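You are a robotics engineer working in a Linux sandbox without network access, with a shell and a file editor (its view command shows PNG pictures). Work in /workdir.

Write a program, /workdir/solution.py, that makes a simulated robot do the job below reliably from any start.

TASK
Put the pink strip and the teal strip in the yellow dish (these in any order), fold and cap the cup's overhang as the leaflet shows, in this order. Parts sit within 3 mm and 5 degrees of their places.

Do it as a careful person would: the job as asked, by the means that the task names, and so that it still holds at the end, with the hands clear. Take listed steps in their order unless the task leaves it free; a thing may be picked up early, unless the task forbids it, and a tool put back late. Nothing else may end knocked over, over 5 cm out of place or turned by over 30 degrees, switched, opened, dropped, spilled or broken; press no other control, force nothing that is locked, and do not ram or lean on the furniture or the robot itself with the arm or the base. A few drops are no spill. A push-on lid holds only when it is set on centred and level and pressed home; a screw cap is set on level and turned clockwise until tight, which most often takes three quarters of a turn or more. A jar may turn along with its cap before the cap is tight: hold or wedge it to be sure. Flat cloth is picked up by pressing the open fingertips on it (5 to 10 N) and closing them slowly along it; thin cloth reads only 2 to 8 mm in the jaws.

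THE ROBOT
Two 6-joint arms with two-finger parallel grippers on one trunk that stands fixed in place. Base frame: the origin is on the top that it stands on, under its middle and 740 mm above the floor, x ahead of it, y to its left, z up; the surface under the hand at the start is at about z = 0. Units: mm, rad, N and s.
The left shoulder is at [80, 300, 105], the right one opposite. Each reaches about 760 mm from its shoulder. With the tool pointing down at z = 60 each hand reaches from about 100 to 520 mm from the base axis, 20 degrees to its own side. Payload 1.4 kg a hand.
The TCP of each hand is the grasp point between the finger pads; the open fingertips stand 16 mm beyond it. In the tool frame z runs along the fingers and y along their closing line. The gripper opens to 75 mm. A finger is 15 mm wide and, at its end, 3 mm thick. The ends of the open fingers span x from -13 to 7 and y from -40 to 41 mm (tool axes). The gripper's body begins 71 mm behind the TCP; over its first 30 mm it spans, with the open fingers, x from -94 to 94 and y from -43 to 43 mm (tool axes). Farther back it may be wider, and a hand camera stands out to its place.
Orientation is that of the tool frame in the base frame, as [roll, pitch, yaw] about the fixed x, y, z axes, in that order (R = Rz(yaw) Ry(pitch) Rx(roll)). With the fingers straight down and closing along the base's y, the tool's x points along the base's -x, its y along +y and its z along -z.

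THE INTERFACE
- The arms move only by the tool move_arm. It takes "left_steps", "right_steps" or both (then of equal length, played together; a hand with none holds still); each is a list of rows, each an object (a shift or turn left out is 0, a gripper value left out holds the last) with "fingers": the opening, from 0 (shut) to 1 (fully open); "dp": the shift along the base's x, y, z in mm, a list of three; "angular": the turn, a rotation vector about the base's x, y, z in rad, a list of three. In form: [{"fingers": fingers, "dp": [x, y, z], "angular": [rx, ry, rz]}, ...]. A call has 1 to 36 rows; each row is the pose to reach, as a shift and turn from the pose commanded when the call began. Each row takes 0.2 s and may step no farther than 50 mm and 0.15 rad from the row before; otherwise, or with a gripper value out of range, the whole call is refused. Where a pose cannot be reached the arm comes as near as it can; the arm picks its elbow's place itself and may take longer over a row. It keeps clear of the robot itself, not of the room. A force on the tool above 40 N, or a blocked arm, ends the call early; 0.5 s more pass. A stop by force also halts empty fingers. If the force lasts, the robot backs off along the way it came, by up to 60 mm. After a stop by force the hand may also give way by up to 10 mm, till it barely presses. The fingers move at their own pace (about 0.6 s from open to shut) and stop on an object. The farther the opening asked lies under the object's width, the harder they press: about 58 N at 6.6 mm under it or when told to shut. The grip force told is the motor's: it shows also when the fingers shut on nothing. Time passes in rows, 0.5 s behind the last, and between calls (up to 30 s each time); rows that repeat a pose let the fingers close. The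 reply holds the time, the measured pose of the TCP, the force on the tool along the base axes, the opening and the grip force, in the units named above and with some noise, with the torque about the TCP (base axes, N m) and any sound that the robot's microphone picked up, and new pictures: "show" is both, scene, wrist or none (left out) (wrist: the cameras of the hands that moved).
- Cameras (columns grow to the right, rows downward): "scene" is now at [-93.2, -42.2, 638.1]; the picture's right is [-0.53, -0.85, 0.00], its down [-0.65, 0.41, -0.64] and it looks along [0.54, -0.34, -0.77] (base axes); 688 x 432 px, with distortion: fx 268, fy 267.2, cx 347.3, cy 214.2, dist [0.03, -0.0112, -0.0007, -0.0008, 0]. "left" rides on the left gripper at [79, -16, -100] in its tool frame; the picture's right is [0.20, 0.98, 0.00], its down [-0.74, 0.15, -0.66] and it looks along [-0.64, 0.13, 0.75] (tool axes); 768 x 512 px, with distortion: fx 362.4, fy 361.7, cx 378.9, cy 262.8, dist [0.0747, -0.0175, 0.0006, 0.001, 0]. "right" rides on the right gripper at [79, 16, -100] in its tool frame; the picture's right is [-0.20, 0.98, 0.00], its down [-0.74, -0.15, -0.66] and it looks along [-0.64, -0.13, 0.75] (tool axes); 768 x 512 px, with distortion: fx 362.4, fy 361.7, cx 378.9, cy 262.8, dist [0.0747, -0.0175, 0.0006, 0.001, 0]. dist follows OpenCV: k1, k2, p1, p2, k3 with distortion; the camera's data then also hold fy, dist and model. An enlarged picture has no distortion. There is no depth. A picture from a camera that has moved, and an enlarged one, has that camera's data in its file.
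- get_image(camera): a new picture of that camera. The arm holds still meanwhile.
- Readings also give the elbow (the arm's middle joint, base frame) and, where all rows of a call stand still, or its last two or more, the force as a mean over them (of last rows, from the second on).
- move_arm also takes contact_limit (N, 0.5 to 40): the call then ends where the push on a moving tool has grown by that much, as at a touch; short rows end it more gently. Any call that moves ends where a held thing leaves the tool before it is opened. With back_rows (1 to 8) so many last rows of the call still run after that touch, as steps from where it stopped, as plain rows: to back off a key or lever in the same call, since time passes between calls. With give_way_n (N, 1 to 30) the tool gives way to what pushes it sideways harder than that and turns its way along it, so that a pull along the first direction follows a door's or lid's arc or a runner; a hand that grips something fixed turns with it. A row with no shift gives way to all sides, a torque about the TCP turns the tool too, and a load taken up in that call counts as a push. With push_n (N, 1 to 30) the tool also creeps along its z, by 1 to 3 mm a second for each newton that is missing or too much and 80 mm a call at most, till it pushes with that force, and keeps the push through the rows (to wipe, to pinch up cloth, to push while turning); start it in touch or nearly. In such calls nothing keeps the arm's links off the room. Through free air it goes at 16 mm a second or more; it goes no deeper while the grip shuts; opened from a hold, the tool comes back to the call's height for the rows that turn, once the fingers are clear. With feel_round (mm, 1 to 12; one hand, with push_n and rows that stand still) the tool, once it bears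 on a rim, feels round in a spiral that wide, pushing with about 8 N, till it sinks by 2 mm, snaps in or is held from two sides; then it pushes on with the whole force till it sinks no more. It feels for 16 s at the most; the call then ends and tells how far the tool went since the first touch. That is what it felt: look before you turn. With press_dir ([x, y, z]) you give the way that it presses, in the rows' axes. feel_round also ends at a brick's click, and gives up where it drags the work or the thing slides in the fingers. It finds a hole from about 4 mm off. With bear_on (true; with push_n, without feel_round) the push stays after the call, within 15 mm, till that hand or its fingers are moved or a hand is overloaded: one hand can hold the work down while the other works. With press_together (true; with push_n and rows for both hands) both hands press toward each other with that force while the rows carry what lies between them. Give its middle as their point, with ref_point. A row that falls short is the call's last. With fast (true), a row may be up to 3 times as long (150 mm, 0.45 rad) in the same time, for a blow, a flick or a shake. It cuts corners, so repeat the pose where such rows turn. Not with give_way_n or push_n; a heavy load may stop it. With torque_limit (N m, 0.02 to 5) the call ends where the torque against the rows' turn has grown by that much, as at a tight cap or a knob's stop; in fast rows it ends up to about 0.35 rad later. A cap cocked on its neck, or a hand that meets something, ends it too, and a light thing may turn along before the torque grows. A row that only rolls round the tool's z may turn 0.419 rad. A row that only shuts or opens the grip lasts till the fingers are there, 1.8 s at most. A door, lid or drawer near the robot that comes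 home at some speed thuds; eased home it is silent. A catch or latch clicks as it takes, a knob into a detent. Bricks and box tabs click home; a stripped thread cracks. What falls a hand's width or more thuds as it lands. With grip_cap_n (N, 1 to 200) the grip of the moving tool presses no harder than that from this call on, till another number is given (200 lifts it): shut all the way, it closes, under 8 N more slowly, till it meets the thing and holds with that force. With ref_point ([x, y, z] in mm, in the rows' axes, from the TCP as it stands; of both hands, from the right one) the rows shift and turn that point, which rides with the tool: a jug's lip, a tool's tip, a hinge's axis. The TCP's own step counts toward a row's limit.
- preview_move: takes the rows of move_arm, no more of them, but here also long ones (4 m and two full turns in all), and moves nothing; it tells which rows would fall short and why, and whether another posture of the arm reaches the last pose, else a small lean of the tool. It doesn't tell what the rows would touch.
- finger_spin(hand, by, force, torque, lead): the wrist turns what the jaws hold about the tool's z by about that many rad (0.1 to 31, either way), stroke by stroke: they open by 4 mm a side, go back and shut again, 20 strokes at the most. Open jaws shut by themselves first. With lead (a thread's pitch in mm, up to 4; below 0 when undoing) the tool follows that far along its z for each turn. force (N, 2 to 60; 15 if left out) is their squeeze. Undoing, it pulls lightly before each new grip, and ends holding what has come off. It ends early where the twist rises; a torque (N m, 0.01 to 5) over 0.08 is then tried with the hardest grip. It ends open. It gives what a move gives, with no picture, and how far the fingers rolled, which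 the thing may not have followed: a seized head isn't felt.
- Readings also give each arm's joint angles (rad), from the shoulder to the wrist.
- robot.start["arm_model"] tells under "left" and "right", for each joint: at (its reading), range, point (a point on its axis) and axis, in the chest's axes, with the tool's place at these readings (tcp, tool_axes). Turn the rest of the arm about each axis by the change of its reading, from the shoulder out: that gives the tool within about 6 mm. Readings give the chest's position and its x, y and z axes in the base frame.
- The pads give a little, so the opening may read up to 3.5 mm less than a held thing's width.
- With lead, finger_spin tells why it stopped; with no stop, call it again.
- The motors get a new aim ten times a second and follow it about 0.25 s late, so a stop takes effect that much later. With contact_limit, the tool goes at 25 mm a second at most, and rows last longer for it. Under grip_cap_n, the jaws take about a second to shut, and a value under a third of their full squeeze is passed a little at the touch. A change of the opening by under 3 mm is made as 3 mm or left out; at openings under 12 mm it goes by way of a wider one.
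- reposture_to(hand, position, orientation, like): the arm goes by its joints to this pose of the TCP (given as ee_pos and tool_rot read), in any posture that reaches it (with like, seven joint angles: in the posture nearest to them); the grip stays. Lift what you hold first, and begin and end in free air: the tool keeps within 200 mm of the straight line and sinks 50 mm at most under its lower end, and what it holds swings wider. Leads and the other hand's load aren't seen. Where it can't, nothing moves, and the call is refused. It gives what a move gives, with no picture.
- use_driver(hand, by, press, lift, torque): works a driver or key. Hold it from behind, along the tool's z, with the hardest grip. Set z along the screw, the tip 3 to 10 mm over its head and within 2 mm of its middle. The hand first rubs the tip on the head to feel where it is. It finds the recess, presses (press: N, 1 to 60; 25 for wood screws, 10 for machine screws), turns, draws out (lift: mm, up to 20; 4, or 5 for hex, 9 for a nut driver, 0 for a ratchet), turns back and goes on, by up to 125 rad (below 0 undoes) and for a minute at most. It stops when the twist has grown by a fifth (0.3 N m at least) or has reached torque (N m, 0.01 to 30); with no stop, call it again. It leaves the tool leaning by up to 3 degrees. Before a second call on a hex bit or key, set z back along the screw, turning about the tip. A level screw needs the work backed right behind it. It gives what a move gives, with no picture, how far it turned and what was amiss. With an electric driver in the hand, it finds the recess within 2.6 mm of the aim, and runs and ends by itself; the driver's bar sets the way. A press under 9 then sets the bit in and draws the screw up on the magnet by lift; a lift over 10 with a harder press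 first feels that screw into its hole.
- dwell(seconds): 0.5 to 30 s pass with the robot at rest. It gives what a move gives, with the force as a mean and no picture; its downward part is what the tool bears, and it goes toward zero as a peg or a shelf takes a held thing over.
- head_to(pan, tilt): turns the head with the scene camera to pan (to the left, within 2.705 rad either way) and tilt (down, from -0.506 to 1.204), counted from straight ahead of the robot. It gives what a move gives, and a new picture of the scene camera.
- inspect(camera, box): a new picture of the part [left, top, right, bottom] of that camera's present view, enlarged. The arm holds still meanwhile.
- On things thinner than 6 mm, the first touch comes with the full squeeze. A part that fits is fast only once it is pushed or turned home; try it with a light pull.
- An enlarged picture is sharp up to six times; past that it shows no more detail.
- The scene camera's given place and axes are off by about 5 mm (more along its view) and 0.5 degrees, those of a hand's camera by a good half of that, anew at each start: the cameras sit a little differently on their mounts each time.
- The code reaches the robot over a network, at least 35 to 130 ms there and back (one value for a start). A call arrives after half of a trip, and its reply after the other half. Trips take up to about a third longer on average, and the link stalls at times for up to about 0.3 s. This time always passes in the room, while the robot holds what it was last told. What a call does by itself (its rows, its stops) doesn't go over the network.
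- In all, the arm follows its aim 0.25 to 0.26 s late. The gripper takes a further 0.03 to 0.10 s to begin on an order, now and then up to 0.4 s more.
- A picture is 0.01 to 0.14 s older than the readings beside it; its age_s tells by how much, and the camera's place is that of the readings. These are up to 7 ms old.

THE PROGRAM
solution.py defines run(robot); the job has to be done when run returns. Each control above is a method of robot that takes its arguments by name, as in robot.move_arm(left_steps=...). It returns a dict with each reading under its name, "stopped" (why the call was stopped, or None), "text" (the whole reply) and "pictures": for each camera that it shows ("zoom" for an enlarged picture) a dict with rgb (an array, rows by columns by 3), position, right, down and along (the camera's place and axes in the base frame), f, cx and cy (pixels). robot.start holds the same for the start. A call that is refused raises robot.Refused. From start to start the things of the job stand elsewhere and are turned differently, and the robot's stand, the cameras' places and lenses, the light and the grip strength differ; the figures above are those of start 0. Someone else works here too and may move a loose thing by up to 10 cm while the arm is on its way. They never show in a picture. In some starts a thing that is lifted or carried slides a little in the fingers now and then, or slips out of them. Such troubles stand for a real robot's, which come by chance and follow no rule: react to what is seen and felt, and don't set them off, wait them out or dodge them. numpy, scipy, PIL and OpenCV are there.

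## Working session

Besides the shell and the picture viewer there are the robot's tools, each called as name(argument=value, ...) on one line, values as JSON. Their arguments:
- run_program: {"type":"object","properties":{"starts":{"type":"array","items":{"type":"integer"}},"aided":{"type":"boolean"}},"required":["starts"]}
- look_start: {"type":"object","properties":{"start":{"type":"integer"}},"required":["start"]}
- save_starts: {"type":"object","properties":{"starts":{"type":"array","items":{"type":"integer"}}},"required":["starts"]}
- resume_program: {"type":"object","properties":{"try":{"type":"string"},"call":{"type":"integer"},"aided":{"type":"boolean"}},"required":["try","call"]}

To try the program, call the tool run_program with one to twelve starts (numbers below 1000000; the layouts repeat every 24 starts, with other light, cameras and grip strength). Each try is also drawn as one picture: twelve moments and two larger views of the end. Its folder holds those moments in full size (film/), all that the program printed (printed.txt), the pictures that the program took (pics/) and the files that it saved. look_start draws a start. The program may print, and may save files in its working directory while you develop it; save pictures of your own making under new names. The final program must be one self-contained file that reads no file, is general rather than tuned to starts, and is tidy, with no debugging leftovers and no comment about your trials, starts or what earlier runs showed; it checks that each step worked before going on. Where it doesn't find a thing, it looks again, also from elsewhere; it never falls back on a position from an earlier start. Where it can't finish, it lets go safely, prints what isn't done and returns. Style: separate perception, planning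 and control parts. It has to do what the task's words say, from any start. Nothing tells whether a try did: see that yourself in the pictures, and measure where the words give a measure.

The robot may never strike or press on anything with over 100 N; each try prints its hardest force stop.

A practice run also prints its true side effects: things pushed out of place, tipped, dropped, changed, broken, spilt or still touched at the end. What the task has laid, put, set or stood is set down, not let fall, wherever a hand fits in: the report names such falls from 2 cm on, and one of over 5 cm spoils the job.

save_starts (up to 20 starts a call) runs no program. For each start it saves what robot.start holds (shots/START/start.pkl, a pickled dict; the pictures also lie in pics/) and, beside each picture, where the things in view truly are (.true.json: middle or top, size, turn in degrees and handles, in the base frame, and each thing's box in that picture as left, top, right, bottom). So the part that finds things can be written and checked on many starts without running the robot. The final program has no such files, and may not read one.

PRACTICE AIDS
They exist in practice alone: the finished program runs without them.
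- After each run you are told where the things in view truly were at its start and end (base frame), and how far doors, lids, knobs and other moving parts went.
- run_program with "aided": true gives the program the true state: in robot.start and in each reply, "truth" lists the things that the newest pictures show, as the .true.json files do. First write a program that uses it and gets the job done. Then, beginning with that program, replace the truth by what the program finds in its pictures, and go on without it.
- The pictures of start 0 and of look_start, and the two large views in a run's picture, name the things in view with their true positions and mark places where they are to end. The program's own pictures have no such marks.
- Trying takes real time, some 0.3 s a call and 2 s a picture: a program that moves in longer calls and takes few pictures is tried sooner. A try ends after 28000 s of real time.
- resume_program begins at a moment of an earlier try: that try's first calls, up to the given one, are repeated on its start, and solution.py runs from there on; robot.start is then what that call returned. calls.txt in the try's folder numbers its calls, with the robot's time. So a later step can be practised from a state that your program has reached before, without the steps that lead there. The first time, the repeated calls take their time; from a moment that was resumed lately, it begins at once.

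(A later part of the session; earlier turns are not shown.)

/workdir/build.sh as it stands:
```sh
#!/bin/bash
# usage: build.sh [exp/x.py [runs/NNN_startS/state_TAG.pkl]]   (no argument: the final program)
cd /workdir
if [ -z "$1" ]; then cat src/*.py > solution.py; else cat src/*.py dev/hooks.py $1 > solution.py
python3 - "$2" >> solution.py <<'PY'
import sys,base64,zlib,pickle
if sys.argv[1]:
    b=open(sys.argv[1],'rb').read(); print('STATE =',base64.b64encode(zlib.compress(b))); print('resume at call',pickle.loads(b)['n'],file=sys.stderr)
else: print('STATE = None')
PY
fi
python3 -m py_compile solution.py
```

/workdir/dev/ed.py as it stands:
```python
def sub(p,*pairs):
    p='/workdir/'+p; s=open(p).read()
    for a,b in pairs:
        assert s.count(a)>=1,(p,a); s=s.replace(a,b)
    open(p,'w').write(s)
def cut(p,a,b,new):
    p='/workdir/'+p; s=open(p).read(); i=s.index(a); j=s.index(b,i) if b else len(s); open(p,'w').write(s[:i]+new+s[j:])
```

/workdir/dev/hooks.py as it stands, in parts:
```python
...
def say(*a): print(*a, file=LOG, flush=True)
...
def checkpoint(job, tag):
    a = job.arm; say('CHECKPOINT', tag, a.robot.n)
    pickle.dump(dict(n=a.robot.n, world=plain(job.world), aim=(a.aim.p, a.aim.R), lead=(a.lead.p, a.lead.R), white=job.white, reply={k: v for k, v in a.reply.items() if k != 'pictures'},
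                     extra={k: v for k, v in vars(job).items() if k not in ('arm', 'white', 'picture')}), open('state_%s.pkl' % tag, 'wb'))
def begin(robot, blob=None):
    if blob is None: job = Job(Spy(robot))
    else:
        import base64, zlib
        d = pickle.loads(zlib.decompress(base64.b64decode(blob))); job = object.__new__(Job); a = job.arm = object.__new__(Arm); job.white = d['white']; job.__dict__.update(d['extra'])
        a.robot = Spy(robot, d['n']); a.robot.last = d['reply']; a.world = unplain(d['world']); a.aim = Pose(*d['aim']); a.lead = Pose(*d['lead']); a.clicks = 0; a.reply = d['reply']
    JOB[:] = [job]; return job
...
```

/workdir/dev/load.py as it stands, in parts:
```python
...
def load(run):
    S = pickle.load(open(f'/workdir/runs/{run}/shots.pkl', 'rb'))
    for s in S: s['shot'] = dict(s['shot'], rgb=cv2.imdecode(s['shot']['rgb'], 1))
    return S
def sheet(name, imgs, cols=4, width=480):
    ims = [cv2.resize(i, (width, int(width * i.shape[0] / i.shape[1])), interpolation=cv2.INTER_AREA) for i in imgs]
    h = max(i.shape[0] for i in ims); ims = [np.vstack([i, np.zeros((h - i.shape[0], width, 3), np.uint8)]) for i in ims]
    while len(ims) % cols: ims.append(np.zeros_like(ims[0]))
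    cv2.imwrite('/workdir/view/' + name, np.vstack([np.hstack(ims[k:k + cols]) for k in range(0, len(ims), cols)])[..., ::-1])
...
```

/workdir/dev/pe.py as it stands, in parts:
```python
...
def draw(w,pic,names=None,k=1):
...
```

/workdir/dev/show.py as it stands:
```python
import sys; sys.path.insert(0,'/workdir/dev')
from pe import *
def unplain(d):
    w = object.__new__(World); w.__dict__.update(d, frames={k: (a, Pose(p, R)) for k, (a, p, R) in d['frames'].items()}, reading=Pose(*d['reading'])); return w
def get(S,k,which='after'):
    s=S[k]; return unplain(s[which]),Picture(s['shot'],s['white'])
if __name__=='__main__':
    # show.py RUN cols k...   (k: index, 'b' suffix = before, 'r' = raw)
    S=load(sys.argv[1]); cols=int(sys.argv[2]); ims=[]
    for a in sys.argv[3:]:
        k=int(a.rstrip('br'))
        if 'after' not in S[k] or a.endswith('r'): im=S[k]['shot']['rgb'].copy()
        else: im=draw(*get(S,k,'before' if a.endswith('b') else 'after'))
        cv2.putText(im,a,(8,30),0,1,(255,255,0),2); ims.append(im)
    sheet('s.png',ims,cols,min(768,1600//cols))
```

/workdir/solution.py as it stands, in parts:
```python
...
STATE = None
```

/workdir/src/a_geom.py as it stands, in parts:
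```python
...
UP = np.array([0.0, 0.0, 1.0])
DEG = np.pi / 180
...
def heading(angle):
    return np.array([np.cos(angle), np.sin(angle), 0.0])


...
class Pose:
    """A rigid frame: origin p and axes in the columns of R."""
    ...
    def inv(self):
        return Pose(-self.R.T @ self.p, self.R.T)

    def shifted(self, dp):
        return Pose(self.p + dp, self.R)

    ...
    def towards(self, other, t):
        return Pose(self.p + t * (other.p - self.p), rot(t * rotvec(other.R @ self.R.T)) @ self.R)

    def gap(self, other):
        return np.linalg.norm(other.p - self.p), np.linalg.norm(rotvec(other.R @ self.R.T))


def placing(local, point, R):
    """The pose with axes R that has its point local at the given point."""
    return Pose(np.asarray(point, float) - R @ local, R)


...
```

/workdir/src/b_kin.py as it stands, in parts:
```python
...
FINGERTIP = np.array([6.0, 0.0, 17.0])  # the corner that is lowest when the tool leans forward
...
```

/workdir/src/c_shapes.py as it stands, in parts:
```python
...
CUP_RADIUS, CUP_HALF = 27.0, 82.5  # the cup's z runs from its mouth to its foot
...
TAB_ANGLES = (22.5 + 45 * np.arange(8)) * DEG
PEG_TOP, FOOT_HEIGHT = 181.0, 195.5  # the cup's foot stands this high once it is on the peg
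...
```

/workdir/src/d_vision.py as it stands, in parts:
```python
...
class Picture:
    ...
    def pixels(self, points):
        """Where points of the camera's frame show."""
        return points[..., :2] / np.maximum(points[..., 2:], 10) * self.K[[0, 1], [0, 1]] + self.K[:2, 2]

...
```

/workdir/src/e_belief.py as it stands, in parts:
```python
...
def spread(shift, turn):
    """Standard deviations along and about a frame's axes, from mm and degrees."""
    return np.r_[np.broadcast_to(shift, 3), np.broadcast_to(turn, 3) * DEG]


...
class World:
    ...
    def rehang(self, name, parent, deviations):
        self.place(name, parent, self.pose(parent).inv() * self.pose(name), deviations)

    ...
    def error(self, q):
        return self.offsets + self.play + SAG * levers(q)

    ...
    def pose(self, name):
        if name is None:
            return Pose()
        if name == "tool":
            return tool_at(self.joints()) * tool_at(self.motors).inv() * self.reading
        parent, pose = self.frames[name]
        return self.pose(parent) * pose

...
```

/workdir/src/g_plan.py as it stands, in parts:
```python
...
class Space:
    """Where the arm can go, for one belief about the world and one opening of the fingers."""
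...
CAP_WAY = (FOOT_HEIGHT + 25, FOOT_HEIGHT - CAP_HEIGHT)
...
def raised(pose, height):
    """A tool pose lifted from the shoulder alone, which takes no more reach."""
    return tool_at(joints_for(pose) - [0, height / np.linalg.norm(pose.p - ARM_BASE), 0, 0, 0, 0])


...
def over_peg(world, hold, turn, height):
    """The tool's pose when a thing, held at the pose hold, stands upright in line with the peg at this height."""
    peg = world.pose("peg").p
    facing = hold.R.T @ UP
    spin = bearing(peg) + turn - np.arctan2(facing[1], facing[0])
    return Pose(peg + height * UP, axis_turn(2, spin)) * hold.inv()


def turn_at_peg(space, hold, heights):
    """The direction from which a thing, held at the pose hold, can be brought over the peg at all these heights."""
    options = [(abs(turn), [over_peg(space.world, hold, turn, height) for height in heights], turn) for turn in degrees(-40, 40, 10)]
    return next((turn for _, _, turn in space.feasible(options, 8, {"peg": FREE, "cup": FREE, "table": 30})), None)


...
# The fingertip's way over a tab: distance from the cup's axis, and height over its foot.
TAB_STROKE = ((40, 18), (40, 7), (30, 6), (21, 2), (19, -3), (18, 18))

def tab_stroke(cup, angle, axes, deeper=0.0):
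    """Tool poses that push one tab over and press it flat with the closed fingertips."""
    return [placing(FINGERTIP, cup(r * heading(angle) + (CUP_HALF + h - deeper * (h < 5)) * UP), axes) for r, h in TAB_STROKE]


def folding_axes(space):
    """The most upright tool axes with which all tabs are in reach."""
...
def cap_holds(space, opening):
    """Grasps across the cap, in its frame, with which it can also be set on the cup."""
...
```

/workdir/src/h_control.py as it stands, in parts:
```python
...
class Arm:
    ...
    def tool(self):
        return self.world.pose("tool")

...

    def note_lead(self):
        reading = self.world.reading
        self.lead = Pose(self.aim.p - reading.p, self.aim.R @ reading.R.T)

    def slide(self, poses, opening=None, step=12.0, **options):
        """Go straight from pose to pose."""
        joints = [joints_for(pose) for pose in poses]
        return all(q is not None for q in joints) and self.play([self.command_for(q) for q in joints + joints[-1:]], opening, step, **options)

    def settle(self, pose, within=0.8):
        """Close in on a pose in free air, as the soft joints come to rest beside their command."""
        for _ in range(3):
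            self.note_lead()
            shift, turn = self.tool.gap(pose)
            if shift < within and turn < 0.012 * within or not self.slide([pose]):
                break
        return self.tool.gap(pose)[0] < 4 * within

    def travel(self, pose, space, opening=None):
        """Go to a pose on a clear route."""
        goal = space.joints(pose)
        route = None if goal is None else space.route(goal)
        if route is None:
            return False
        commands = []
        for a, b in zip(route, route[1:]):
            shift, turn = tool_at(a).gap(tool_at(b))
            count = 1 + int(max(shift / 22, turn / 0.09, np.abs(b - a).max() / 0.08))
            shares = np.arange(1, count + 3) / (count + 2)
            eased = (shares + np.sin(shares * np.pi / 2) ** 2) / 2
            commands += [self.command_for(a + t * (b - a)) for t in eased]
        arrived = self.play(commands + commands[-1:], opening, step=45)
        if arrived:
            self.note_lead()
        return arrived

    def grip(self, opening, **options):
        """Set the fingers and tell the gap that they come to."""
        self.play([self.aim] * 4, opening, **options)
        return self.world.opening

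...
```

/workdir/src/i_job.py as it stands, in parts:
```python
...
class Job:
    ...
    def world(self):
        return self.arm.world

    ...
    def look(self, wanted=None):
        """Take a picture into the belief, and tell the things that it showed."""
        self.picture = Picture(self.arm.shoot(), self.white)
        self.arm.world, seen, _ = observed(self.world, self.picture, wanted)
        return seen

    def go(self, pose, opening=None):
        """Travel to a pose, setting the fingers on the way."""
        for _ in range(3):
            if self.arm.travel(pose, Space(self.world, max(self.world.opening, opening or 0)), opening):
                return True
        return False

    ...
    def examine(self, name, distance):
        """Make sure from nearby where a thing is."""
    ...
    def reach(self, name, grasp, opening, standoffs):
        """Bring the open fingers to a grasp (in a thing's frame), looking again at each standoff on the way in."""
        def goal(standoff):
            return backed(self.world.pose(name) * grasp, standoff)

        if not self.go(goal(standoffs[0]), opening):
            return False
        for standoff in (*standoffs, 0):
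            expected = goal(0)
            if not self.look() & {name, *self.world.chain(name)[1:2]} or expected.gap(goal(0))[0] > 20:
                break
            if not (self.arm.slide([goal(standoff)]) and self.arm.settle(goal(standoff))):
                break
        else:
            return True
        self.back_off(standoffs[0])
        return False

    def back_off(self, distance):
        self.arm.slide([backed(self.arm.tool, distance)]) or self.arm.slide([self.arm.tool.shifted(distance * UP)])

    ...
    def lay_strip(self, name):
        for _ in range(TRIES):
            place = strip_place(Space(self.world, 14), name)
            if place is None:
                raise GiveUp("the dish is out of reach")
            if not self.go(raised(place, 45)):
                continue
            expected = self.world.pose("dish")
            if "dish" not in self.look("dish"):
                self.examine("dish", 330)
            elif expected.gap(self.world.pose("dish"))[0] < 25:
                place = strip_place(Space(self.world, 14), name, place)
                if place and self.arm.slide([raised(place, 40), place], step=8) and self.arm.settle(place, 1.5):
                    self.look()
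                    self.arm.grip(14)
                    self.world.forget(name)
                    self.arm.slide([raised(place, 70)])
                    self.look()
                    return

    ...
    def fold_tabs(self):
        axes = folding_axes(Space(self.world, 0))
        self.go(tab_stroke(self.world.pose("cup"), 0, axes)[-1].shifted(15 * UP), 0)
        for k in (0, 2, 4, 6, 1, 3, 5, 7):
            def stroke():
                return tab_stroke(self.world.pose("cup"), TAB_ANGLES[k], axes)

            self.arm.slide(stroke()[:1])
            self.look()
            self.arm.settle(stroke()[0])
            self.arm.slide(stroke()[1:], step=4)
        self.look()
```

```bash
cd /workdir && cat runs/019_start0/log.txt | cut -c1-190 | grep -v '> go' | head -90
```

```text
> put_cup
      #79 t141 r24 p [454.3 -73.6 290.2] w 53.4/58 F [ 2. -0. -1.] off [-2.4 -3.  -8. ] dq [-2  2  2 14 -1 -7]
    pic 1 #80 cap(1.8,0.2)[ -7. -12.   0.] peg(0.9,0.2)[-4. -9.] cup(0.1,0.2)[-2. -8.  1.] 
      #81 t147 r22 p [ 484.8 -102.5  318.7] w 53.4/58 F [-1. -1. -3.] off [-3.  -0.1 -8.6] dq [ 2  2 -2 23  1  2]
    pic 2 #82 cup(0.0,0.1)[ -3. -11.  -0.] 
      #83 t148 r2 p [ 486.2 -107.   317.1] w 53.4/58 F [3. 2. 0.] off [ -2.2  -1.2 -10.3] dq [ 0  1  4 16  2  2]
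      #84 t149 r2 p [ 485.  -105.6  320.1] w 53.4/58 F [4. 1. 1.] off [-2.7 -1.  -9. ] dq [ 1  0  3 16  1  0]
      #85 t150 r2 p [ 486.1 -105.8  319. ] w 53.4/58 F [-3. -2. -3.] off [-2.  -0.9 -8.8] dq [-1  2  0 19 -2 -1]
      #86 t159 r22 p [ 486.2 -105.7  141.4] w 53.4/58 F [-3. -0.  1.] off [-1.7 -0.7 -2.6] dq [-1 -2  0 10 -2 -1] | stopped in row 22 (right hand): the force on the tool changed by as much a
    pic 3 #87 dish(3.1,0.2)[ -4. -12.] MISSED {'peg'}
      #88 t161 r4 p [ 486.2 -105.8  141.5] w 75.0/0 F [-0.  0.  1.] off [ 0.  -0.1  0.1] dq [0 0 0 0 0 0]
 > back_off 70
      #89 t163 r7 p [ 425.3 -132.2  158.8] w 75.0/0 F [ 2.  2. -2.] off [1.2 0.6 1.2] dq [ 0  2 -1 -4 -1  0]
    pic 4 #90 dish(0.9,0.1)[ -4. -12.] cup(1.4,0.6)[-4. -9.  0.] 
CHECKPOINT peg 90
> fold_tabs
      #91 t171 r27 p [ 468.  -114.6  249.3] w 0.0/44 F [-2. -2. -2.] off [ 0.7 -0.4  0.7] dq [-1  0 -1  0 -2 -3]
      #92 t172 r4 p [ 453.9 -135.1  233.4] w 0.0/44 F [3. 1. 2.] off [-1.2 -0.6 -0.7] dq [-1 -1  2  2 -2  1]
    pic 5 #93 dish(3.9,0.3) cap(4.8,0.4)[ -4. -12.  -1.] cup(3.3,1.0)[-3. -9.  0.] 
      #94 t174 r2 p [ 458.2 -135.6  234.6] w 0.0/44 F [-1.  1.  0.] off [-1.5 -0.7  1. ] dq [-1 -2 -1  4 -2  0]
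      #95 t175 r2 p [ 459.1 -135.2  232.5] w 0.0/44 F [-0.  0.  1.] off [-0.9 -0.5  0.4] dq [-1 -1  0  2 -1 -1]
      #96 t176 r2 p [ 458.6 -134.9  231.9] w 0.0/44 F [1. 2. 1.] off [-0.7 -0.  -0.7] dq [ 0 -1  2  0  0 -1]
      #97 t180 r18 p [ 475.6 -120.   232.7] w 0.0/44 F [-2. -1. -1.] off [ 1.1 -0.9  0.3] dq [-2 -3  5 -6 -1 -5] | heard: click
      #98 t182 r5 p [ 517.5 -134.6  232.7] w 0.0/43 F [-4. -2. -3.] off [ 1.4 -0.2  0.1] dq [-1  2 -2 -1  0  0]
    pic 6 #99 dish(1.8,0.1)[ -5. -12.] cap(1.3,0.1)[ -4. -12.  -2.] 
      #100 t183 r2 p [ 514.2 -135.5  231.7] w 0.0/44 F [4. 1. 3.] off [ 1.2 -0.3 -1.7] dq [ 0 -1  5 -6  3  1]
      #101 t184 r2 p [ 514.  -135.5  236.2] w 0.0/44 F [-4. -2. -3.] off [ 0.8 -0.4  1. ] dq [-1  3 -6  3 -1  1]
      #102 t185 r2 p [ 513.7 -135.4  232. ] w 0.0/44 F [8. 2. 4.] off [ 0.  -0.5 -0.5] dq [-1  1 -1  1  0  0]
      #103 t189 r18 p [ 498.5 -120.   232.7] w 0.0/44 F [-3. -2. -2.] off [ 0.9 -0.7  0.2] dq [ 0  0  0 -1  3 -2]
      #104 t191 r5 p [512.2 -77.6 232.4] w 0.0/44 F [-7. -5. -5.] off [ 0.1  0.1 -0. ] dq [-1 -2  4 -3 -3 -2]
    pic 7 #105 dish(1.6,0.2)[ -5. -12.] cap(1.3,0.1)[ -4. -12.  -2.] 
      #106 t192 r2 p [512.7 -77.4 233.5] w 0.0/44 F [-4. -2. -3.] off [0.2 0.5 0.4] dq [ 0 -5 10 -9 -3 -3]
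      #107 t196 r18 p [496.9 -92.8 232.6] w 0.0/44 F [-3. -2. -3.] off [-0.2  1.3 -0.2] dq [ 1 -1  2 -3 -1  1]
      #108 t198 r5 p [454.5 -78.7 231.6] w 0.0/44 F [5. 3. 4.] off [-0.8 -0.  -1.5] dq [ 1 -2  5 -2  0 -3]
    pic 8 #109 dish(0.8,0.5)[ -5. -12.] cap(0.9,0.4)[ -3. -12.  -2.] cup(1.9,0.4)[-1. -8.  0.] 
      #110 t200 r2 p [453.6 -77.8 233.6] w 0.0/44 F [3. 1. 1.] off [-0.5 -0.2 -0.8] dq [ 0  2 -2  4 -2 -1]
      #111 t204 r18 p [469.4 -92.1 233.6] w 0.0/44 F [-2. -1. -2.] off [-0.7  0.8 -0.1] dq [ 0 -2  4 -3 -4  3] | heard: click
      #112 t206 r6 p [ 484.9 -146.2  232. ] w 0.0/44 F [3. 1. 2.] off [ 0.2 -0.3 -2.1] dq [1 1 2 0 4 2]
    pic 9 #113 dish(2.6,0.2)[ -5. -12.] cap(2.3,0.2)[ -3. -12.  -2.] cup(1.9,0.6)[-3. -8.  0.] 
      #114 t207 r2 p [ 485.1 -147.6  234.7] w 0.0/44 F [ 0.  1. -0.] off [ 1.1  0.4 -1.6] dq [ 1  1  3 -4  4  2]
      #115 t208 r2 p [ 483.6 -148.2  235.7] w 0.0/44 F [-6. -1. -3.] off [ 0.4  0.5 -0.1] dq [ 0  1 -2  0  1  2]
      #116 t210 r2 p [ 484.4 -147.9  233.8] w 0.0/44 F [6. 1. 3.] off [ 0.5  0.8 -0.5] dq [ 0  4 -4  3 -2  0]
      #117 t214 r18 p [ 484.5 -128.3  234.5] w 0.0/44 F [-3. -2. -2.] off [ 1.1 -1.8  0.2] dq [-2 -1  2 -3  2 -2]
      #118 t215 r5 p [ 524.  -108.4  234.9] w 0.0/44 F [-0. -1.  0.] off [ 0.5 -0.2  0.5] dq [ 0  0  0 -1  0 -1]
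    pic 10 #119 dish(1.9,0.1)[ -5. -12.] cap(1.8,0.1)[ -3. -12.  -2.] 
      #120 t217 r2 p [ 523.5 -106.3  233.6] w 0.0/44 F [-4. -2. -2.] off [ 0.8 -0.1 -0.3] dq [ 0  0  1 -2  0 -2]
      #121 t221 r18 p [ 501.4 -106.5  235.2] w 0.0/43 F [-4. -1. -4.] off [ 1.  -0.2  0.7] dq [ 0  2 -4  1 -1 -4] | heard: click
      #122 t223 r5 p [482.5 -66.8 235.2] w 0.0/44 F [1. 0. 0.] off [ 0.9 -0.6  0.7] dq [-2  1 -2  0 -2 -1]
    pic 11 #123 dish(1.3,0.4)[ -5. -12.] cap(1.3,0.4)[ -3. -12.  -2.] cup(0.9,0.5)[-2. -9.  0.] 
      #124 t224 r2 p [481.2 -66.  231.1] w 0.0/43 F [4. 2. 2.] off [ 0.2 -1.2 -1.4] dq [-3 -1  4 -2 -6 -2]
      #125 t225 r2 p [482.3 -64.8 234.7] w 0.0/44 F [-4. -2. -3.] off [ 0.5 -0.6 -0. ] dq [-2  0  0  0 -3 -1]
      #126 t226 r2 p [481.3 -65.8 231.3] w 0.0/44 F [4. 2. 3.] off [-0.3 -1.  -2. ] dq [ 0 -2  8 -4  2  1]
      #127 t230 r18 p [482.2 -84.8 232.9] w 0.0/44 F [-1. -0. -1.] off [ 0.1  2.2 -0.5] dq [ 2  0  2 -4  0  4]
      #128 t232 r5 p [ 442.5 -104.8  231.2] w 0.0/43 F [ 2.  2. -0.] off [ 0.2  0.4 -2.2] dq [ 0  1  3 -2  0  2]
    pic 12 #129 dish(2.9,0.1) cap(2.9,0.1)[ -3. -12.  -2.] cup(3.2,0.0)[-2. -8.  0.] 
      #130 t234 r2 p [ 444.  -109.7  234.2] w 0.0/44 F [-5. -1. -4.] off [-0.2 -0.4 -1.1] dq [ 0 -1  4 -2  1  1]
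      #131 t235 r2 p [ 444.  -108.4  234. ] w 0.0/44 F [ 0. -0.  0.] off [-0.6  0.  -0.2] dq [ 1 -3  5 -4  2  1]
      #132 t236 r2 p [ 445.6 -108.4  232.2] w 0.0/44 F [1. 1. 2.] off [ 0.6  0.4 -1. ] dq [ 1  4 -4  3  1  0]
      #133 t240 r18 p [ 467.5 -107.7  233.2] w 0.0/43 F [-4. -1. -2.] off [ 0.4  1.2 -0.2] dq [ 0  0  2 -3 -2  2] | heard: click
    pic 13 #134 dish(1.1,0.2) cap(1.2,0.2)[ -3. -12.  -2.] cup(0.3,0.4)[-3. -9.  0.] 
CHECKPOINT tabs 134
```

```bash
cd /workdir && python3 dev/show.py 019_start0 3 1 3 4 5 6 7 9 11 13
```

```text
(no output)
```

View /workdir/view/s.png

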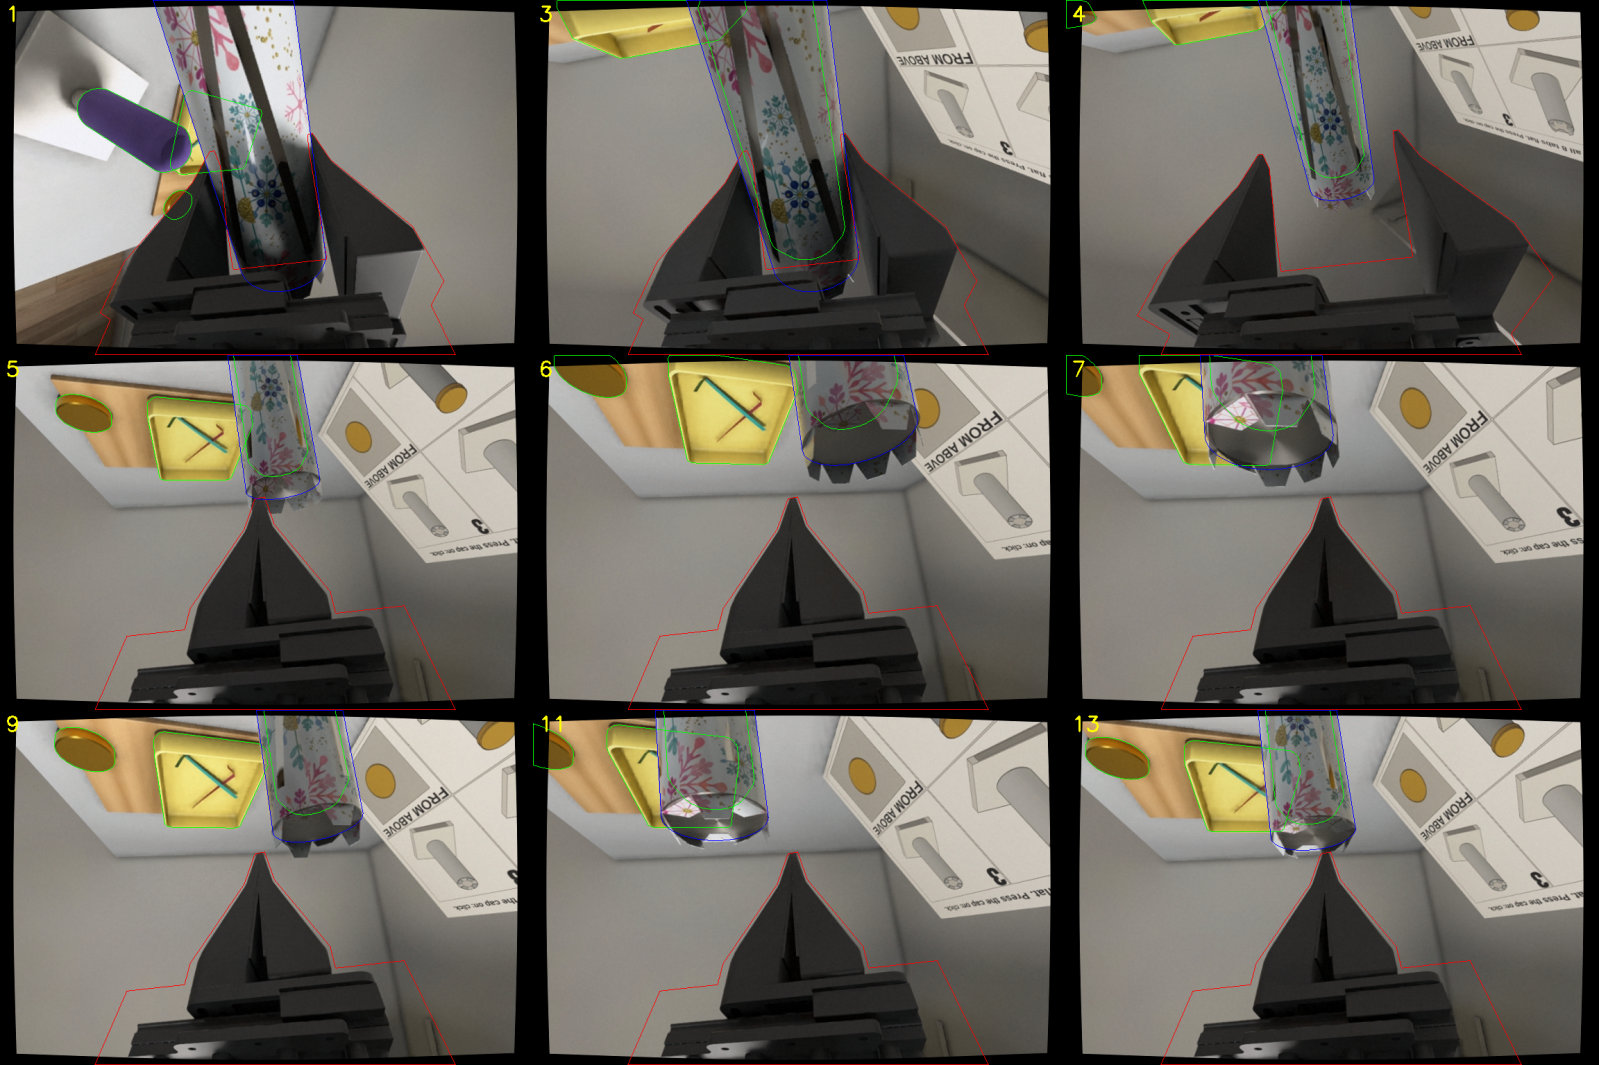

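```bash
cd /workdir && cat > /tmp/t10.py <<'EOF'
import sys; sys.path.insert(0,'/workdir/dev')
from show import *
S=load('019_start0'); ims=[]
for k,(x,y) in ((6,(330,20)),(7,(180,20)),(5,(260,90)),(13,(260,90))):
    w,pic=get(S,k); pic.rgb=255*(pic.rgb/255)**.6; im=draw(w,pic,['tool','cup'],3)
    v=w.pose('camera').inv()*w.pose('cup')
    for a in TAB_ANGLES:
        for h in (0,10): cv2.circle(im,tuple(((pic.pixels(v(25*heading(a)+(CUP_HALF+h)*UP))+.5)*3).astype(int)),2,(255,255,0),-1)
    ims.append(im[3*y:3*y+660,3*x:3*x+800]); print(k,w.frames['camera'][1].p,w.error(w.motors)/DEG)
sheet('s.png',ims,2,800)
S=load('017_start0')
for k in (1,5,9,13,17,21,25): print(k,get(S,k)[0].frames['camera'][1].p)
EOF
python3 /tmp/t10.py
```

```text
6 [  80.4   17.6 -105.8] [ 0.1  0.2 -0.4  2.   2.8 -1.2]
7 [  80.4   17.6 -105.8] [ 0.1  0.1 -0.4  2.   3.  -1.2]
5 [  80.4   17.6 -105.8] [ 0.  -0.1 -0.4  2.2  2.7 -1.2]
13 [  80.3   17.6 -105.9] [ 0.2  0.2 -0.5  2.1  2.7 -1.2]
1 [  80.5   17.9 -105.7]
5 [  80.4   17.5 -105.9]
9 [  80.4   17.4 -105.9]
13 [  80.3   17.4 -106. ]
17 [  80.3   17.4 -106. ]
21 [  80.5   17.7 -105.8]
25 [  80.4   17.6 -105.8]
```

View /workdir/view/s.png

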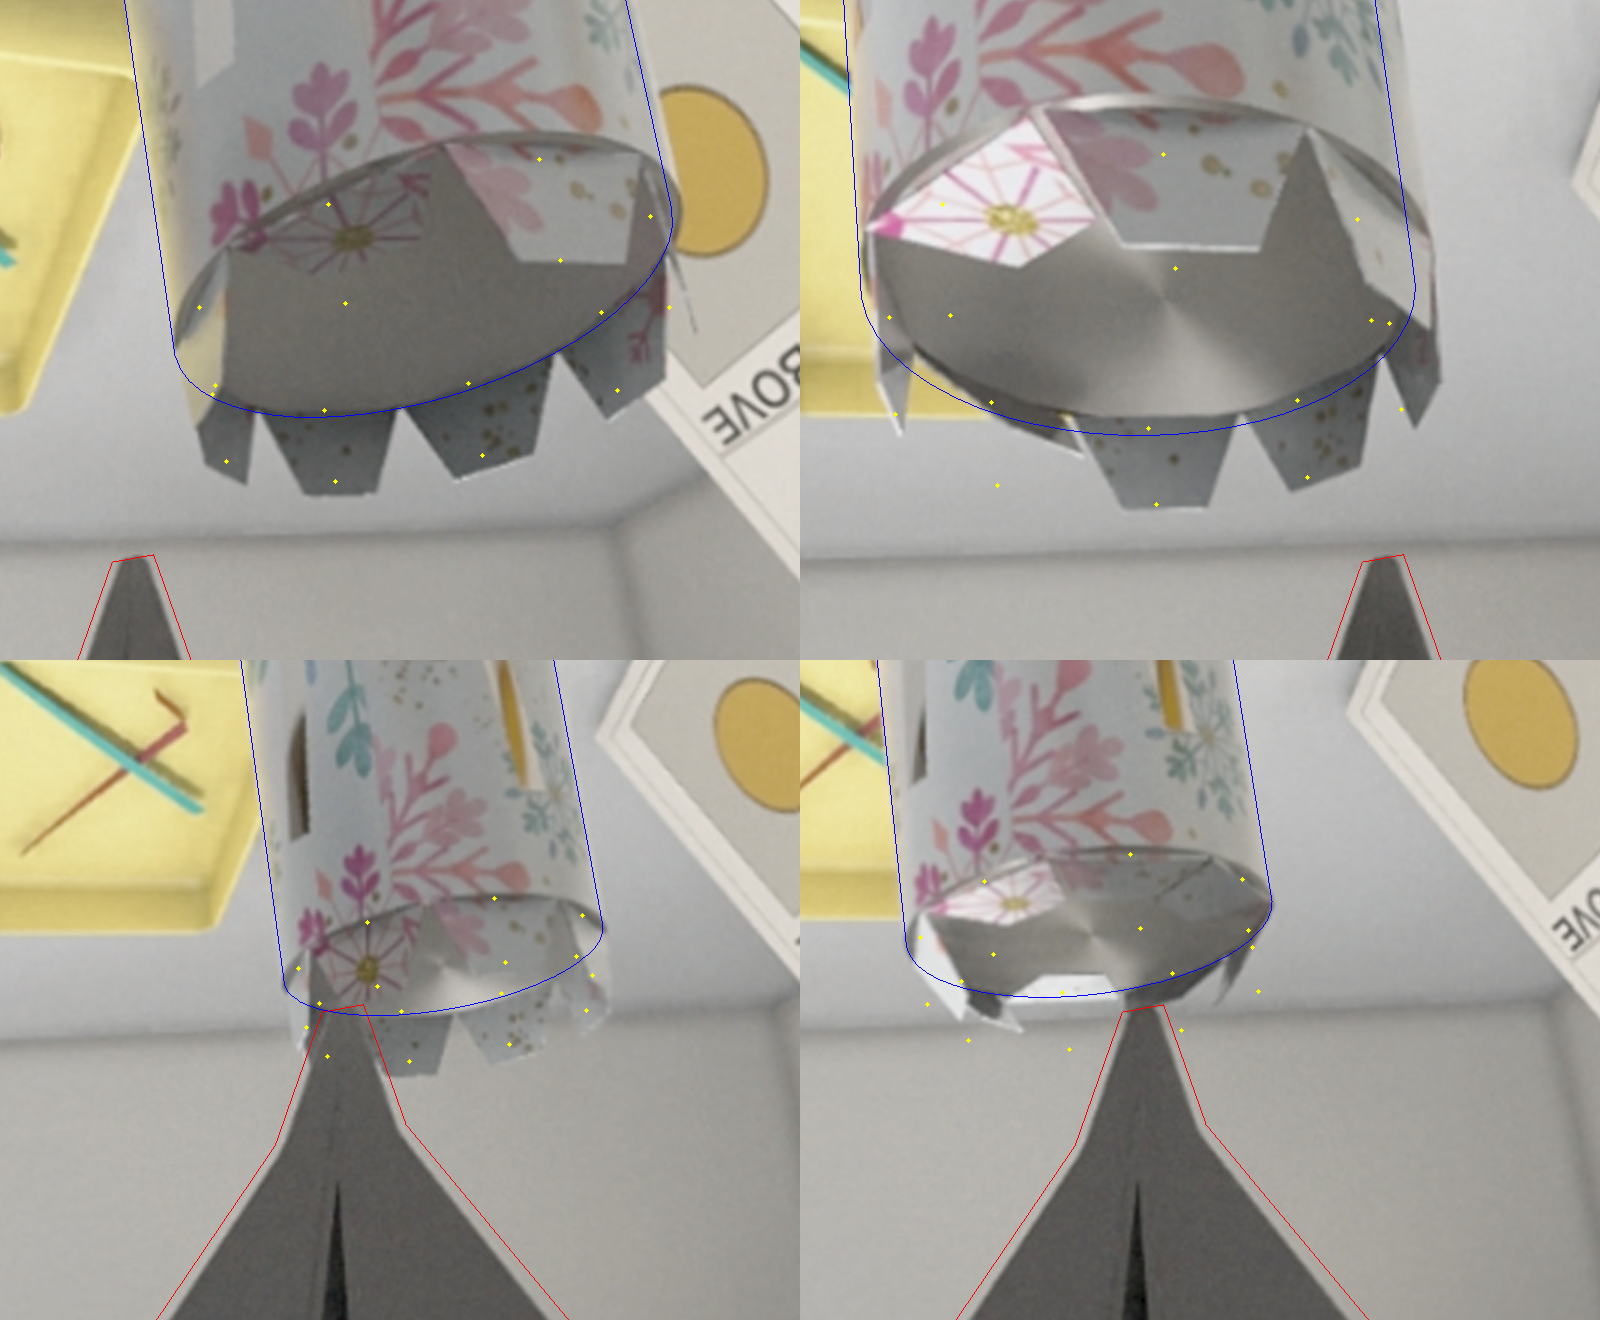

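```bash
cd /workdir && cat > exp/j3.py <<'EOF'
def tab_now(cup, k):
    tabs = [t for n, t in TRUTH.items() if 'tab' in n]; c = np.mean([t['pivot'] for t in tabs], axis=0)
    u = cup.R @ heading(TAB_ANGLES[k]); t = max(tabs, key=lambda t: (t['pivot'] - c) @ u); return t['name'][:5], t['now']
@guarded
def run(robot):
    job = begin(robot, STATE); arm = job.arm
    axes = folding_axes(Space(job.world, 0)); say('lean', np.arccos(-axes[2, 2]) / DEG)
    job.go(tab_stroke(job.world.pose("cup"), 0, axes)[-1].shifted(15 * UP), 0); job.look()
    for k in (1, 2, 5):
        def at(r, h): return placing(FINGERTIP, job.world.pose('cup')(r * heading(TAB_ANGLES[k]) + (CUP_HALF + h) * UP), axes)
        arm.slide([at(40, 18)]); job.look(); arm.note_lead()
        for r, h in ((40, 7), (30, 6), (21, 3), (18, 0), (18, -3), (18, -6), (18, -9), (18, 18)):
            arm.slide([at(r, h)], step=4); job.look(); tip = job.world.pose('cup').inv()(arm.tool(FINGERTIP))
            say('TAB', k, (r, h), 'tip r %.1f side %.1f h %.1f' % (tip @ heading(TAB_ANGLES[k]), tip @ heading(TAB_ANGLES[k] + np.pi / 2), tip[2] - CUP_HALF), tab_now(job.world.pose('cup'), k), 'F', np.round(arm.reply['right_contact_force']), 'click' * arm.reply['text'].count('click'))
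EOF
./build.sh exp/j3.py runs/019_start0/state_peg.pkl; tail -3 runs/019_start0/calls.txt | cut -c1-150
```

```text
132 235.8 s move_arm
133 240.0 s move_arm
134 240.1 s get_imageresume at call 90
```

resume_program(try="019_start0", call=90, aided=true)

```text
start 0: the program ran to its end; ended at 225 s after 56 calls; force stops 0; side effects: none; picture: runs/020_start0/film.png
truly, at the start (base frame, mm): pink strip middle [234.0, -199.0, 84.0], turned -21.0 degrees; dish top [731.0, -146.0, 12.0], turned -2.0 degrees; teal strip middle [250.0, -170.0, 82.0], turned 173.0 degrees; purple cup peg middle [489.0, -107.0, 91.0], turned 68.0 degrees; slim cup middle [235.0, -185.0, 50.0], turned -104.0 degrees; gold foot cap middle [670.0, -292.0, 14.0], turned 56.0 degrees; leaflet middle [484.0, 127.0, 133.0], turned 11.0 degrees; wooden cup rest middle [240.0, -187.0, 23.0], turned -14.0 degrees; small pine board middle [729.0, -192.0, 4.0], turned -2.0 degrees; yellow dish middle [731.0, -146.0, 23.0], turned -2.0 degrees
truly, at the end (base frame, mm): pink strip middle [736.0, -145.0, 15.0], turned -32.0 degrees; dish top [731.0, -146.0, 12.0], turned -2.0 degrees; teal strip middle [707.0, -143.0, 26.0], turned 44.0 degrees; purple cup peg middle [489.0, -107.0, 91.0], turned 68.0 degrees; slim cup middle [489.0, -107.0, 113.0], turned -63.0 degrees; gold foot cap middle [670.0, -292.0, 14.0], turned 56.0 degrees; third vinyl tab middle [470.0, -91.0, 200.0], turned to -4.0 degrees (shut 90.0, open 0.0); second vinyl tab middle [487.0, -87.0, 196.0], turned to 90.0 degrees (shut 90.0, open 0.0); first vinyl tab middle [505.0, -88.0, 200.0], turned to -4.0 degrees (shut 90.0, open 0.0); fourth vinyl tab middle [464.0, -110.0, 200.0],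 turned to -4.0 degrees (shut 90.0, open 0.0); eighth vinyl tab middle [514.0, -105.0, 200.0], turned to -4.0 degrees (shut 90.0, open 0.0); fifth vinyl tab middle [473.0, -127.0, 200.0], turned to -4.0 degrees (shut 90.0, open 0.0); seventh vinyl tab middle [505.0, -120.0, 196.0], turned to 90.0 degrees (shut 90.0, open 0.0); sixth vinyl tab middle [491.0, -128.0, 196.0], turned to 90.0 degrees (shut 90.0, open 0.0); leaflet middle [484.0, 127.0, 133.0], turned 11.0 degrees; yellow dish middle [731.0, -146.0, 23.0], turned -2.0 degrees
truly, parts that move: third vinyl tab turns from 90 (shut) to 0 (open) degrees: -4 at the start, -4 to -4 on the way, -4 at the end; fourth vinyl tab turns from 90 (shut) to 0 (open) degrees: -4 at the start, -4 to -4 on the way, -4 at the end; fifth vinyl tab turns from 90 (shut) to 0 (open) degrees: -4 at the start, -4 to -4 on the way, -4 at the end; sixth vinyl tab turns from 90 (shut) to 0 (open) degrees: -4 at the start, -4 to 90 on the way, 90 at the end; seventh vinyl tab turns from 90 (shut) to 0 (open) degrees: -4 at the start, -4 to 90 on the way, 90 at the end; second vinyl tab turns from 90 (shut) to 0 (open) degrees: -4 at the start, -4 to 90 on the way, 90 at the end; eighth vinyl tab turns from 90 (shut) to 0 (open) degrees: -4 at the start, -4 to -4 on the way, -4 at the end; first vinyl tab turns from 90 (shut) to 0 (open) degrees: -4 at the start, -4 to -4 on the way, -4 at the end
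```

```bash
cd /workdir && grep -E 'TAB|lean|Error' runs/020_start0/log.txt; grep pic runs/020_start0/log.txt | grep -c cup
```

```text
lean 40.000000000000014
TAB 1 (40, 7) tip r 40.6 side -0.5 h 4.9 ('sixth', -4.0) F [3. 1. 2.] 
TAB 1 (30, 6) tip r 32.1 side 0.5 h 6.0 ('sixth', -4.0) F [-2. -2. -1.] 
TAB 1 (21, 3) tip r 26.7 side 0.9 h 3.5 ('sixth', 35.6) F [-2. -2.  1.] 
TAB 1 (18, 0) tip r 21.9 side 2.4 h 2.8 ('sixth', 90.0) F [-2. -2.  2.] click
TAB 1 (18, -3) tip r 21.7 side 2.8 h 2.6 ('sixth', 90.0) F [ 0. -1.  8.] 
TAB 1 (18, -6) tip r 21.1 side 3.7 h 2.5 ('sixth', 90.0) F [-0. -2. 11.] 
TAB 1 (18, -9) tip r 20.2 side 5.0 h 2.2 ('sixth', 90.0) F [-4. -2. 12.] 
TAB 1 (18, 18) tip r 17.2 side 1.5 h 16.6 ('sixth', 90.0) F [-4.  0. -2.] 
TAB 2 (40, 7) tip r 39.6 side -0.7 h 5.2 ('seven', -4.0) F [4. 1. 2.] 
TAB 2 (30, 6) tip r 30.0 side 0.1 h 4.5 ('seven', 4.1) F [6. 1. 4.] 
TAB 2 (21, 3) tip r 24.8 side -0.5 h 3.9 ('seven', 48.7) F [4. 1. 2.] 
TAB 2 (18, 0) tip r 20.6 side 0.9 h 2.2 ('seven', 90.0) F [ 3. -0.  2.] click
TAB 2 (18, -3) tip r 20.6 side 1.3 h 1.9 ('seven', 90.0) F [ 3. -0.  6.] 
TAB 2 (18, -6) tip r 20.6 side 2.1 h 1.6 ('seven', 90.0) F [-5. -3.  4.] 
TAB 2 (18, -9) tip r 21.3 side 3.6 h 1.5 ('seven', 90.0) F [-6. -3.  5.] 
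TAB 2 (18, 18) tip r 14.6 side 0.5 h 18.1 ('seven', 90.0) F [-3. -2. -3.] 
TAB 5 (40, 7) tip r 40.3 side 0.2 h 4.8 ('secon', -4.0) F [3. 1. 2.] 
TAB 5 (30, 6) tip r 29.1 side -0.5 h 3.1 ('secon', 20.8) F [4. 2. 2.] 
TAB 5 (21, 3) tip r 28.2 side -0.5 h 3.5 ('secon', 28.9) F [3. 4. 3.] 
TAB 5 (18, 0) tip r 24.6 side -3.0 h 2.6 ('secon', 90.0) F [2. 2. 4.] click
TAB 5 (18, -3) tip r 24.4 side -3.6 h 2.3 ('secon', 90.0) F [2. 2. 6.] 
TAB 5 (18, -6) tip r 23.8 side -6.2 h 1.1 ('secon', 90.0) F [0. 1. 7.] 
TAB 5 (18, -9) tip r 23.5 side -6.7 h 1.0 ('secon', 90.0) F [1. 0. 8.] 
TAB 5 (18, 18) tip r 16.8 side -0.1 h 16.7 ('secon', 90.0) F [-3. -1. -2.] 
27
```

```bash
cd /workdir && python3 - <<'EOF'
import sys; sys.path.insert(0,'/workdir/dev')
from ed import *
cut('src/h_control.py','    def note_lead','    def slide','''    def note_lead(self):
        """Learn how far from their command the soft joints come to rest. Small changes are mostly chance."""
        reading = self.world.reading
        lead = Pose(self.aim.p - reading.p, self.aim.R @ reading.R.T)
        change = self.lead.gap(lead)[0]
        self.lead = self.lead.towards(lead, change ** 2 / (change ** 2 + 2.5 ** 2))

''')
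cut('src/h_control.py','    def settle','    def travel','''    def settle(self, pose, within=2.0, **options):
        """Go straight to a pose in free air, and make up for it where the arm comes to rest beside it."""
        for _ in range(4):
            if not self.slide([pose], **options):
                return False
            self.note_lead()
            if self.tool.gap(pose)[0] < within:
                return True
        return self.tool.gap(pose)[0] < within + 3

''')
sub('src/g_plan.py',('((40, 18), (40, 7), (30, 6), (21, 2), (19, -3), (18, 18))','((38, 22), (38, 9), (26, 9), (19, 7), (17, 3), (17, -4), (17, -4), (17, -4), (17, 22))'))
sub('src/i_job.py',('if not (self.arm.slide([goal(standoff)]) and self.arm.settle(goal(standoff))):','if not self.arm.settle(goal(standoff), 3 if standoff else 1.5, step=6):'),
('self.arm.slide([raised(place, 40), place], step=8) and self.arm.settle(place, 1.5)','self.arm.slide([raised(place, 40)]) and self.arm.settle(place, 3, step=6)'),
('''            self.arm.settle(stroke()[0])
            self.arm.slide(stroke()[1:], step=4)
''','''            self.arm.slide(stroke(), step=4)
'''))
open('/workdir/src/i_job.py','a').write('''
    # ---- the cap

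    def pick_cap(self):
        self.examine("cap", 240)
        grasp = next(cap_holds(Space(self.world, 72), 72), None)
        if grasp is None or not self.reach("cap", grasp, 72, (40, 18)):
            return False
        self.arm.grip(0, grip_cap_n=25)
        self.world.rehang("cap", "tool", spread(1.5, (3, 3, 0)))
        self.arm.slide([raised(self.arm.tool, 40)], step=8)
        self.look()
        return True
''')
EOF
cat > exp/j4.py <<'EOF'
@guarded
def run(robot):
    job = begin(robot, STATE); arm = job.arm
    job.fold_tabs(); checkpoint(job, 'tabs')
    if not job.pick_cap(): return
    checkpoint(job, 'cap')
    w = lambda: job.world
    turn = turn_at_peg(Space(w(), 60), w().frames['cap'][1], CAP_WAY); say('turn', turn)
    def at(h):
        p = over_peg(w(), w().frames['cap'][1], turn, h); return p.shifted((w().pose('cup')((0, 0, CUP_HALF)) - w().pose('peg').p) * [1, 1, 0])
    job.go(at(FOOT_HEIGHT + 25)); job.look(); arm.settle(at(FOOT_HEIGHT + 8), step=4); job.look(); checkpoint(job, 'over')
    for h in (3, 0, -3, -6, -9, -12, -16, -20, -25, -30):
        arm.slide([at(FOOT_HEIGHT + h)], step=3); job.look(); c = w().pose('cup').inv() * w().pose('cap')
        say('CAP', h, c.p - CUP_HALF * UP, 'tilt', c.R[:2, 2] / DEG, 'F', np.round(arm.reply['right_contact_force']), TRUTH['gold foot cap']['centre'], TRUTH['gold foot cap']['tilt'], TRUTH['slim cup']['centre'], 'click' * arm.reply['text'].count('click'))
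        if 'click' in arm.reply['text']: break
    arm.slide([arm.tool]); arm.grip(75); job.world.rehang('cap', 'cup', spread(1, 2)); job.back_off(50); job.look()
EOF
./build.sh exp/j4.py runs/019_start0/state_peg.pkl
```

```text
resume at call 90
```

resume_program(try="019_start0", call=90, aided=true)

```text
start 0: the program ran to its end; ended at 249 s after 35 calls; force stops 0; side effects: none; picture: runs/021_start0/film.png
truly, at the start (base frame, mm): pink strip middle [234.0, -199.0, 84.0], turned -21.0 degrees; dish top [731.0, -146.0, 12.0], turned -2.0 degrees; teal strip middle [250.0, -170.0, 82.0], turned 173.0 degrees; purple cup peg middle [489.0, -107.0, 91.0], turned 68.0 degrees; slim cup middle [235.0, -185.0, 50.0], turned -104.0 degrees; gold foot cap middle [670.0, -292.0, 14.0], turned 56.0 degrees; leaflet middle [484.0, 127.0, 133.0], turned 11.0 degrees; wooden cup rest middle [240.0, -187.0, 23.0], turned -14.0 degrees; small pine board middle [729.0, -192.0, 4.0], turned -2.0 degrees; yellow dish middle [731.0, -146.0, 23.0], turned -2.0 degrees
truly, at the end (base frame, mm): pink strip middle [736.0, -145.0, 15.0], turned -32.0 degrees; dish top [731.0, -146.0, 12.0], turned -2.0 degrees; teal strip middle [707.0, -143.0, 26.0], turned 44.0 degrees; purple cup peg middle [489.0, -107.0, 91.0], turned 68.0 degrees; slim cup middle [490.0, -106.0, 113.0], turned -67.0 degrees; gold foot cap middle [670.0, -292.0, 14.0], turned 56.0 degrees; small pine board middle [729.0, -192.0, 4.0], turned -2.0 degrees; yellow dish middle [731.0, -146.0, 23.0], turned -2.0 degrees; leaflet middle [484.0, 127.0, 133.0], turned 11.0 degrees; fifth vinyl tab middle [475.0, -120.0, 196.0], turned to 90.0 degrees (shut 90.0, open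 0.0); fourth vinyl tab middle [469.0, -106.0, 196.0], turned to 90.0 degrees (shut 90.0, open 0.0); third vinyl tab middle [475.0, -92.0, 196.0], turned to 90.0 degrees (shut 90.0, open 0.0); wooden cup rest middle [240.0, -187.0, 23.0], turned -14.0 degrees
truly, parts that move: fourth vinyl tab turns from 90 (shut) to 0 (open) degrees: -4 at the start, -4 to 90 on the way, 90 at the end; fifth vinyl tab turns from 90 (shut) to 0 (open) degrees: -4 at the start, -4 to 90 on the way, 90 at the end; third vinyl tab turns from 90 (shut) to 0 (open) degrees: -4 at the start, -4 to 90 on the way, 90 at the end; sixth vinyl tab turns from 90 (shut) to 0 (open) degrees: -4 at the start, -4 to 90 on the way, 90 at the end; seventh vinyl tab turns from 90 (shut) to 0 (open) degrees: -4 at the start, -4 to 90 on the way, 90 at the end; eighth vinyl tab turns from 90 (shut) to 0 (open) degrees: -4 at the start, -4 to 90 on the way, 90 at the end; second vinyl tab turns from 90 (shut) to 0 (open) degrees: -4 at the start, -4 to 90 on the way, 90 at the end; first vinyl tab turns from 90 (shut) to 0 (open) degrees: -4 at the start, -4 to 90 on the way, 90 at the end
```

```bash
cd /workdir && grep -c click runs/021_start0/log.txt; sed -n '/CHECKPOINT tabs/,$p' runs/021_start0/log.txt | cut -c1-170 | grep -v '> go' | head -70
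```

```text
8
CHECKPOINT tabs 116
> pick_cap
 > examine cap 240
      #117 t240 r28 p [ 613.  -303.4  124.2] w 0.0/40 F [-5.  1. -1.] off [-0.6  0.2  0.4] dq [ 0 -3  5 -3  0 -3]
    pic 10 #118 dish(3.8,0.5)[ -5. -13.] cap(2.8,0.5)[ -3. -12.  -2.] 
 > reach cap 72
      #119 t244 r18 p [ 643.4 -295.2   63.6] w 71.7/0 F [-4.  0. -2.] off [-1.4  0.2 -1.2] dq [ 0 -2  5 -1 -1  2]
    pic 11 #120 dish(3.1,0.7)[ -5. -12.] cap(3.2,0.5)[ -3. -12.  -2.] 
      #121 t246 r2 p [ 643.8 -293.    64.5] w 71.7/0 F [ 0. -0. -1.] off [-0.2 -0.1 -1.3] dq [-1  0  2 -1 -2 -2]
    pic 12 #122 dish(1.0,0.2)[ -5. -13.] cap(0.7,0.2)[ -3. -12.  -2.] 
      #123 t248 r5 p [ 657.5 -293.8   47.3] w 71.7/0 F [12. -1.  1.] off [ 0.3 -0.7 -0.5] dq [-1  3 -5  3 -3  1]
    pic 13 #124 dish(1.6,0.3)[ -5. -13.] cap(3.8,6.4)[ -1. -14.  -6.] 
  > back_off 40
      #125 t249 r5 p [ 635.6 -293.7   78.3] w 71.7/0 F [ 5. -0.  1.] off [ 0.7 -0.  -2. ] dq [ 0  2  0 -2 -1  0]
 < reach False
< pick_cap False
```

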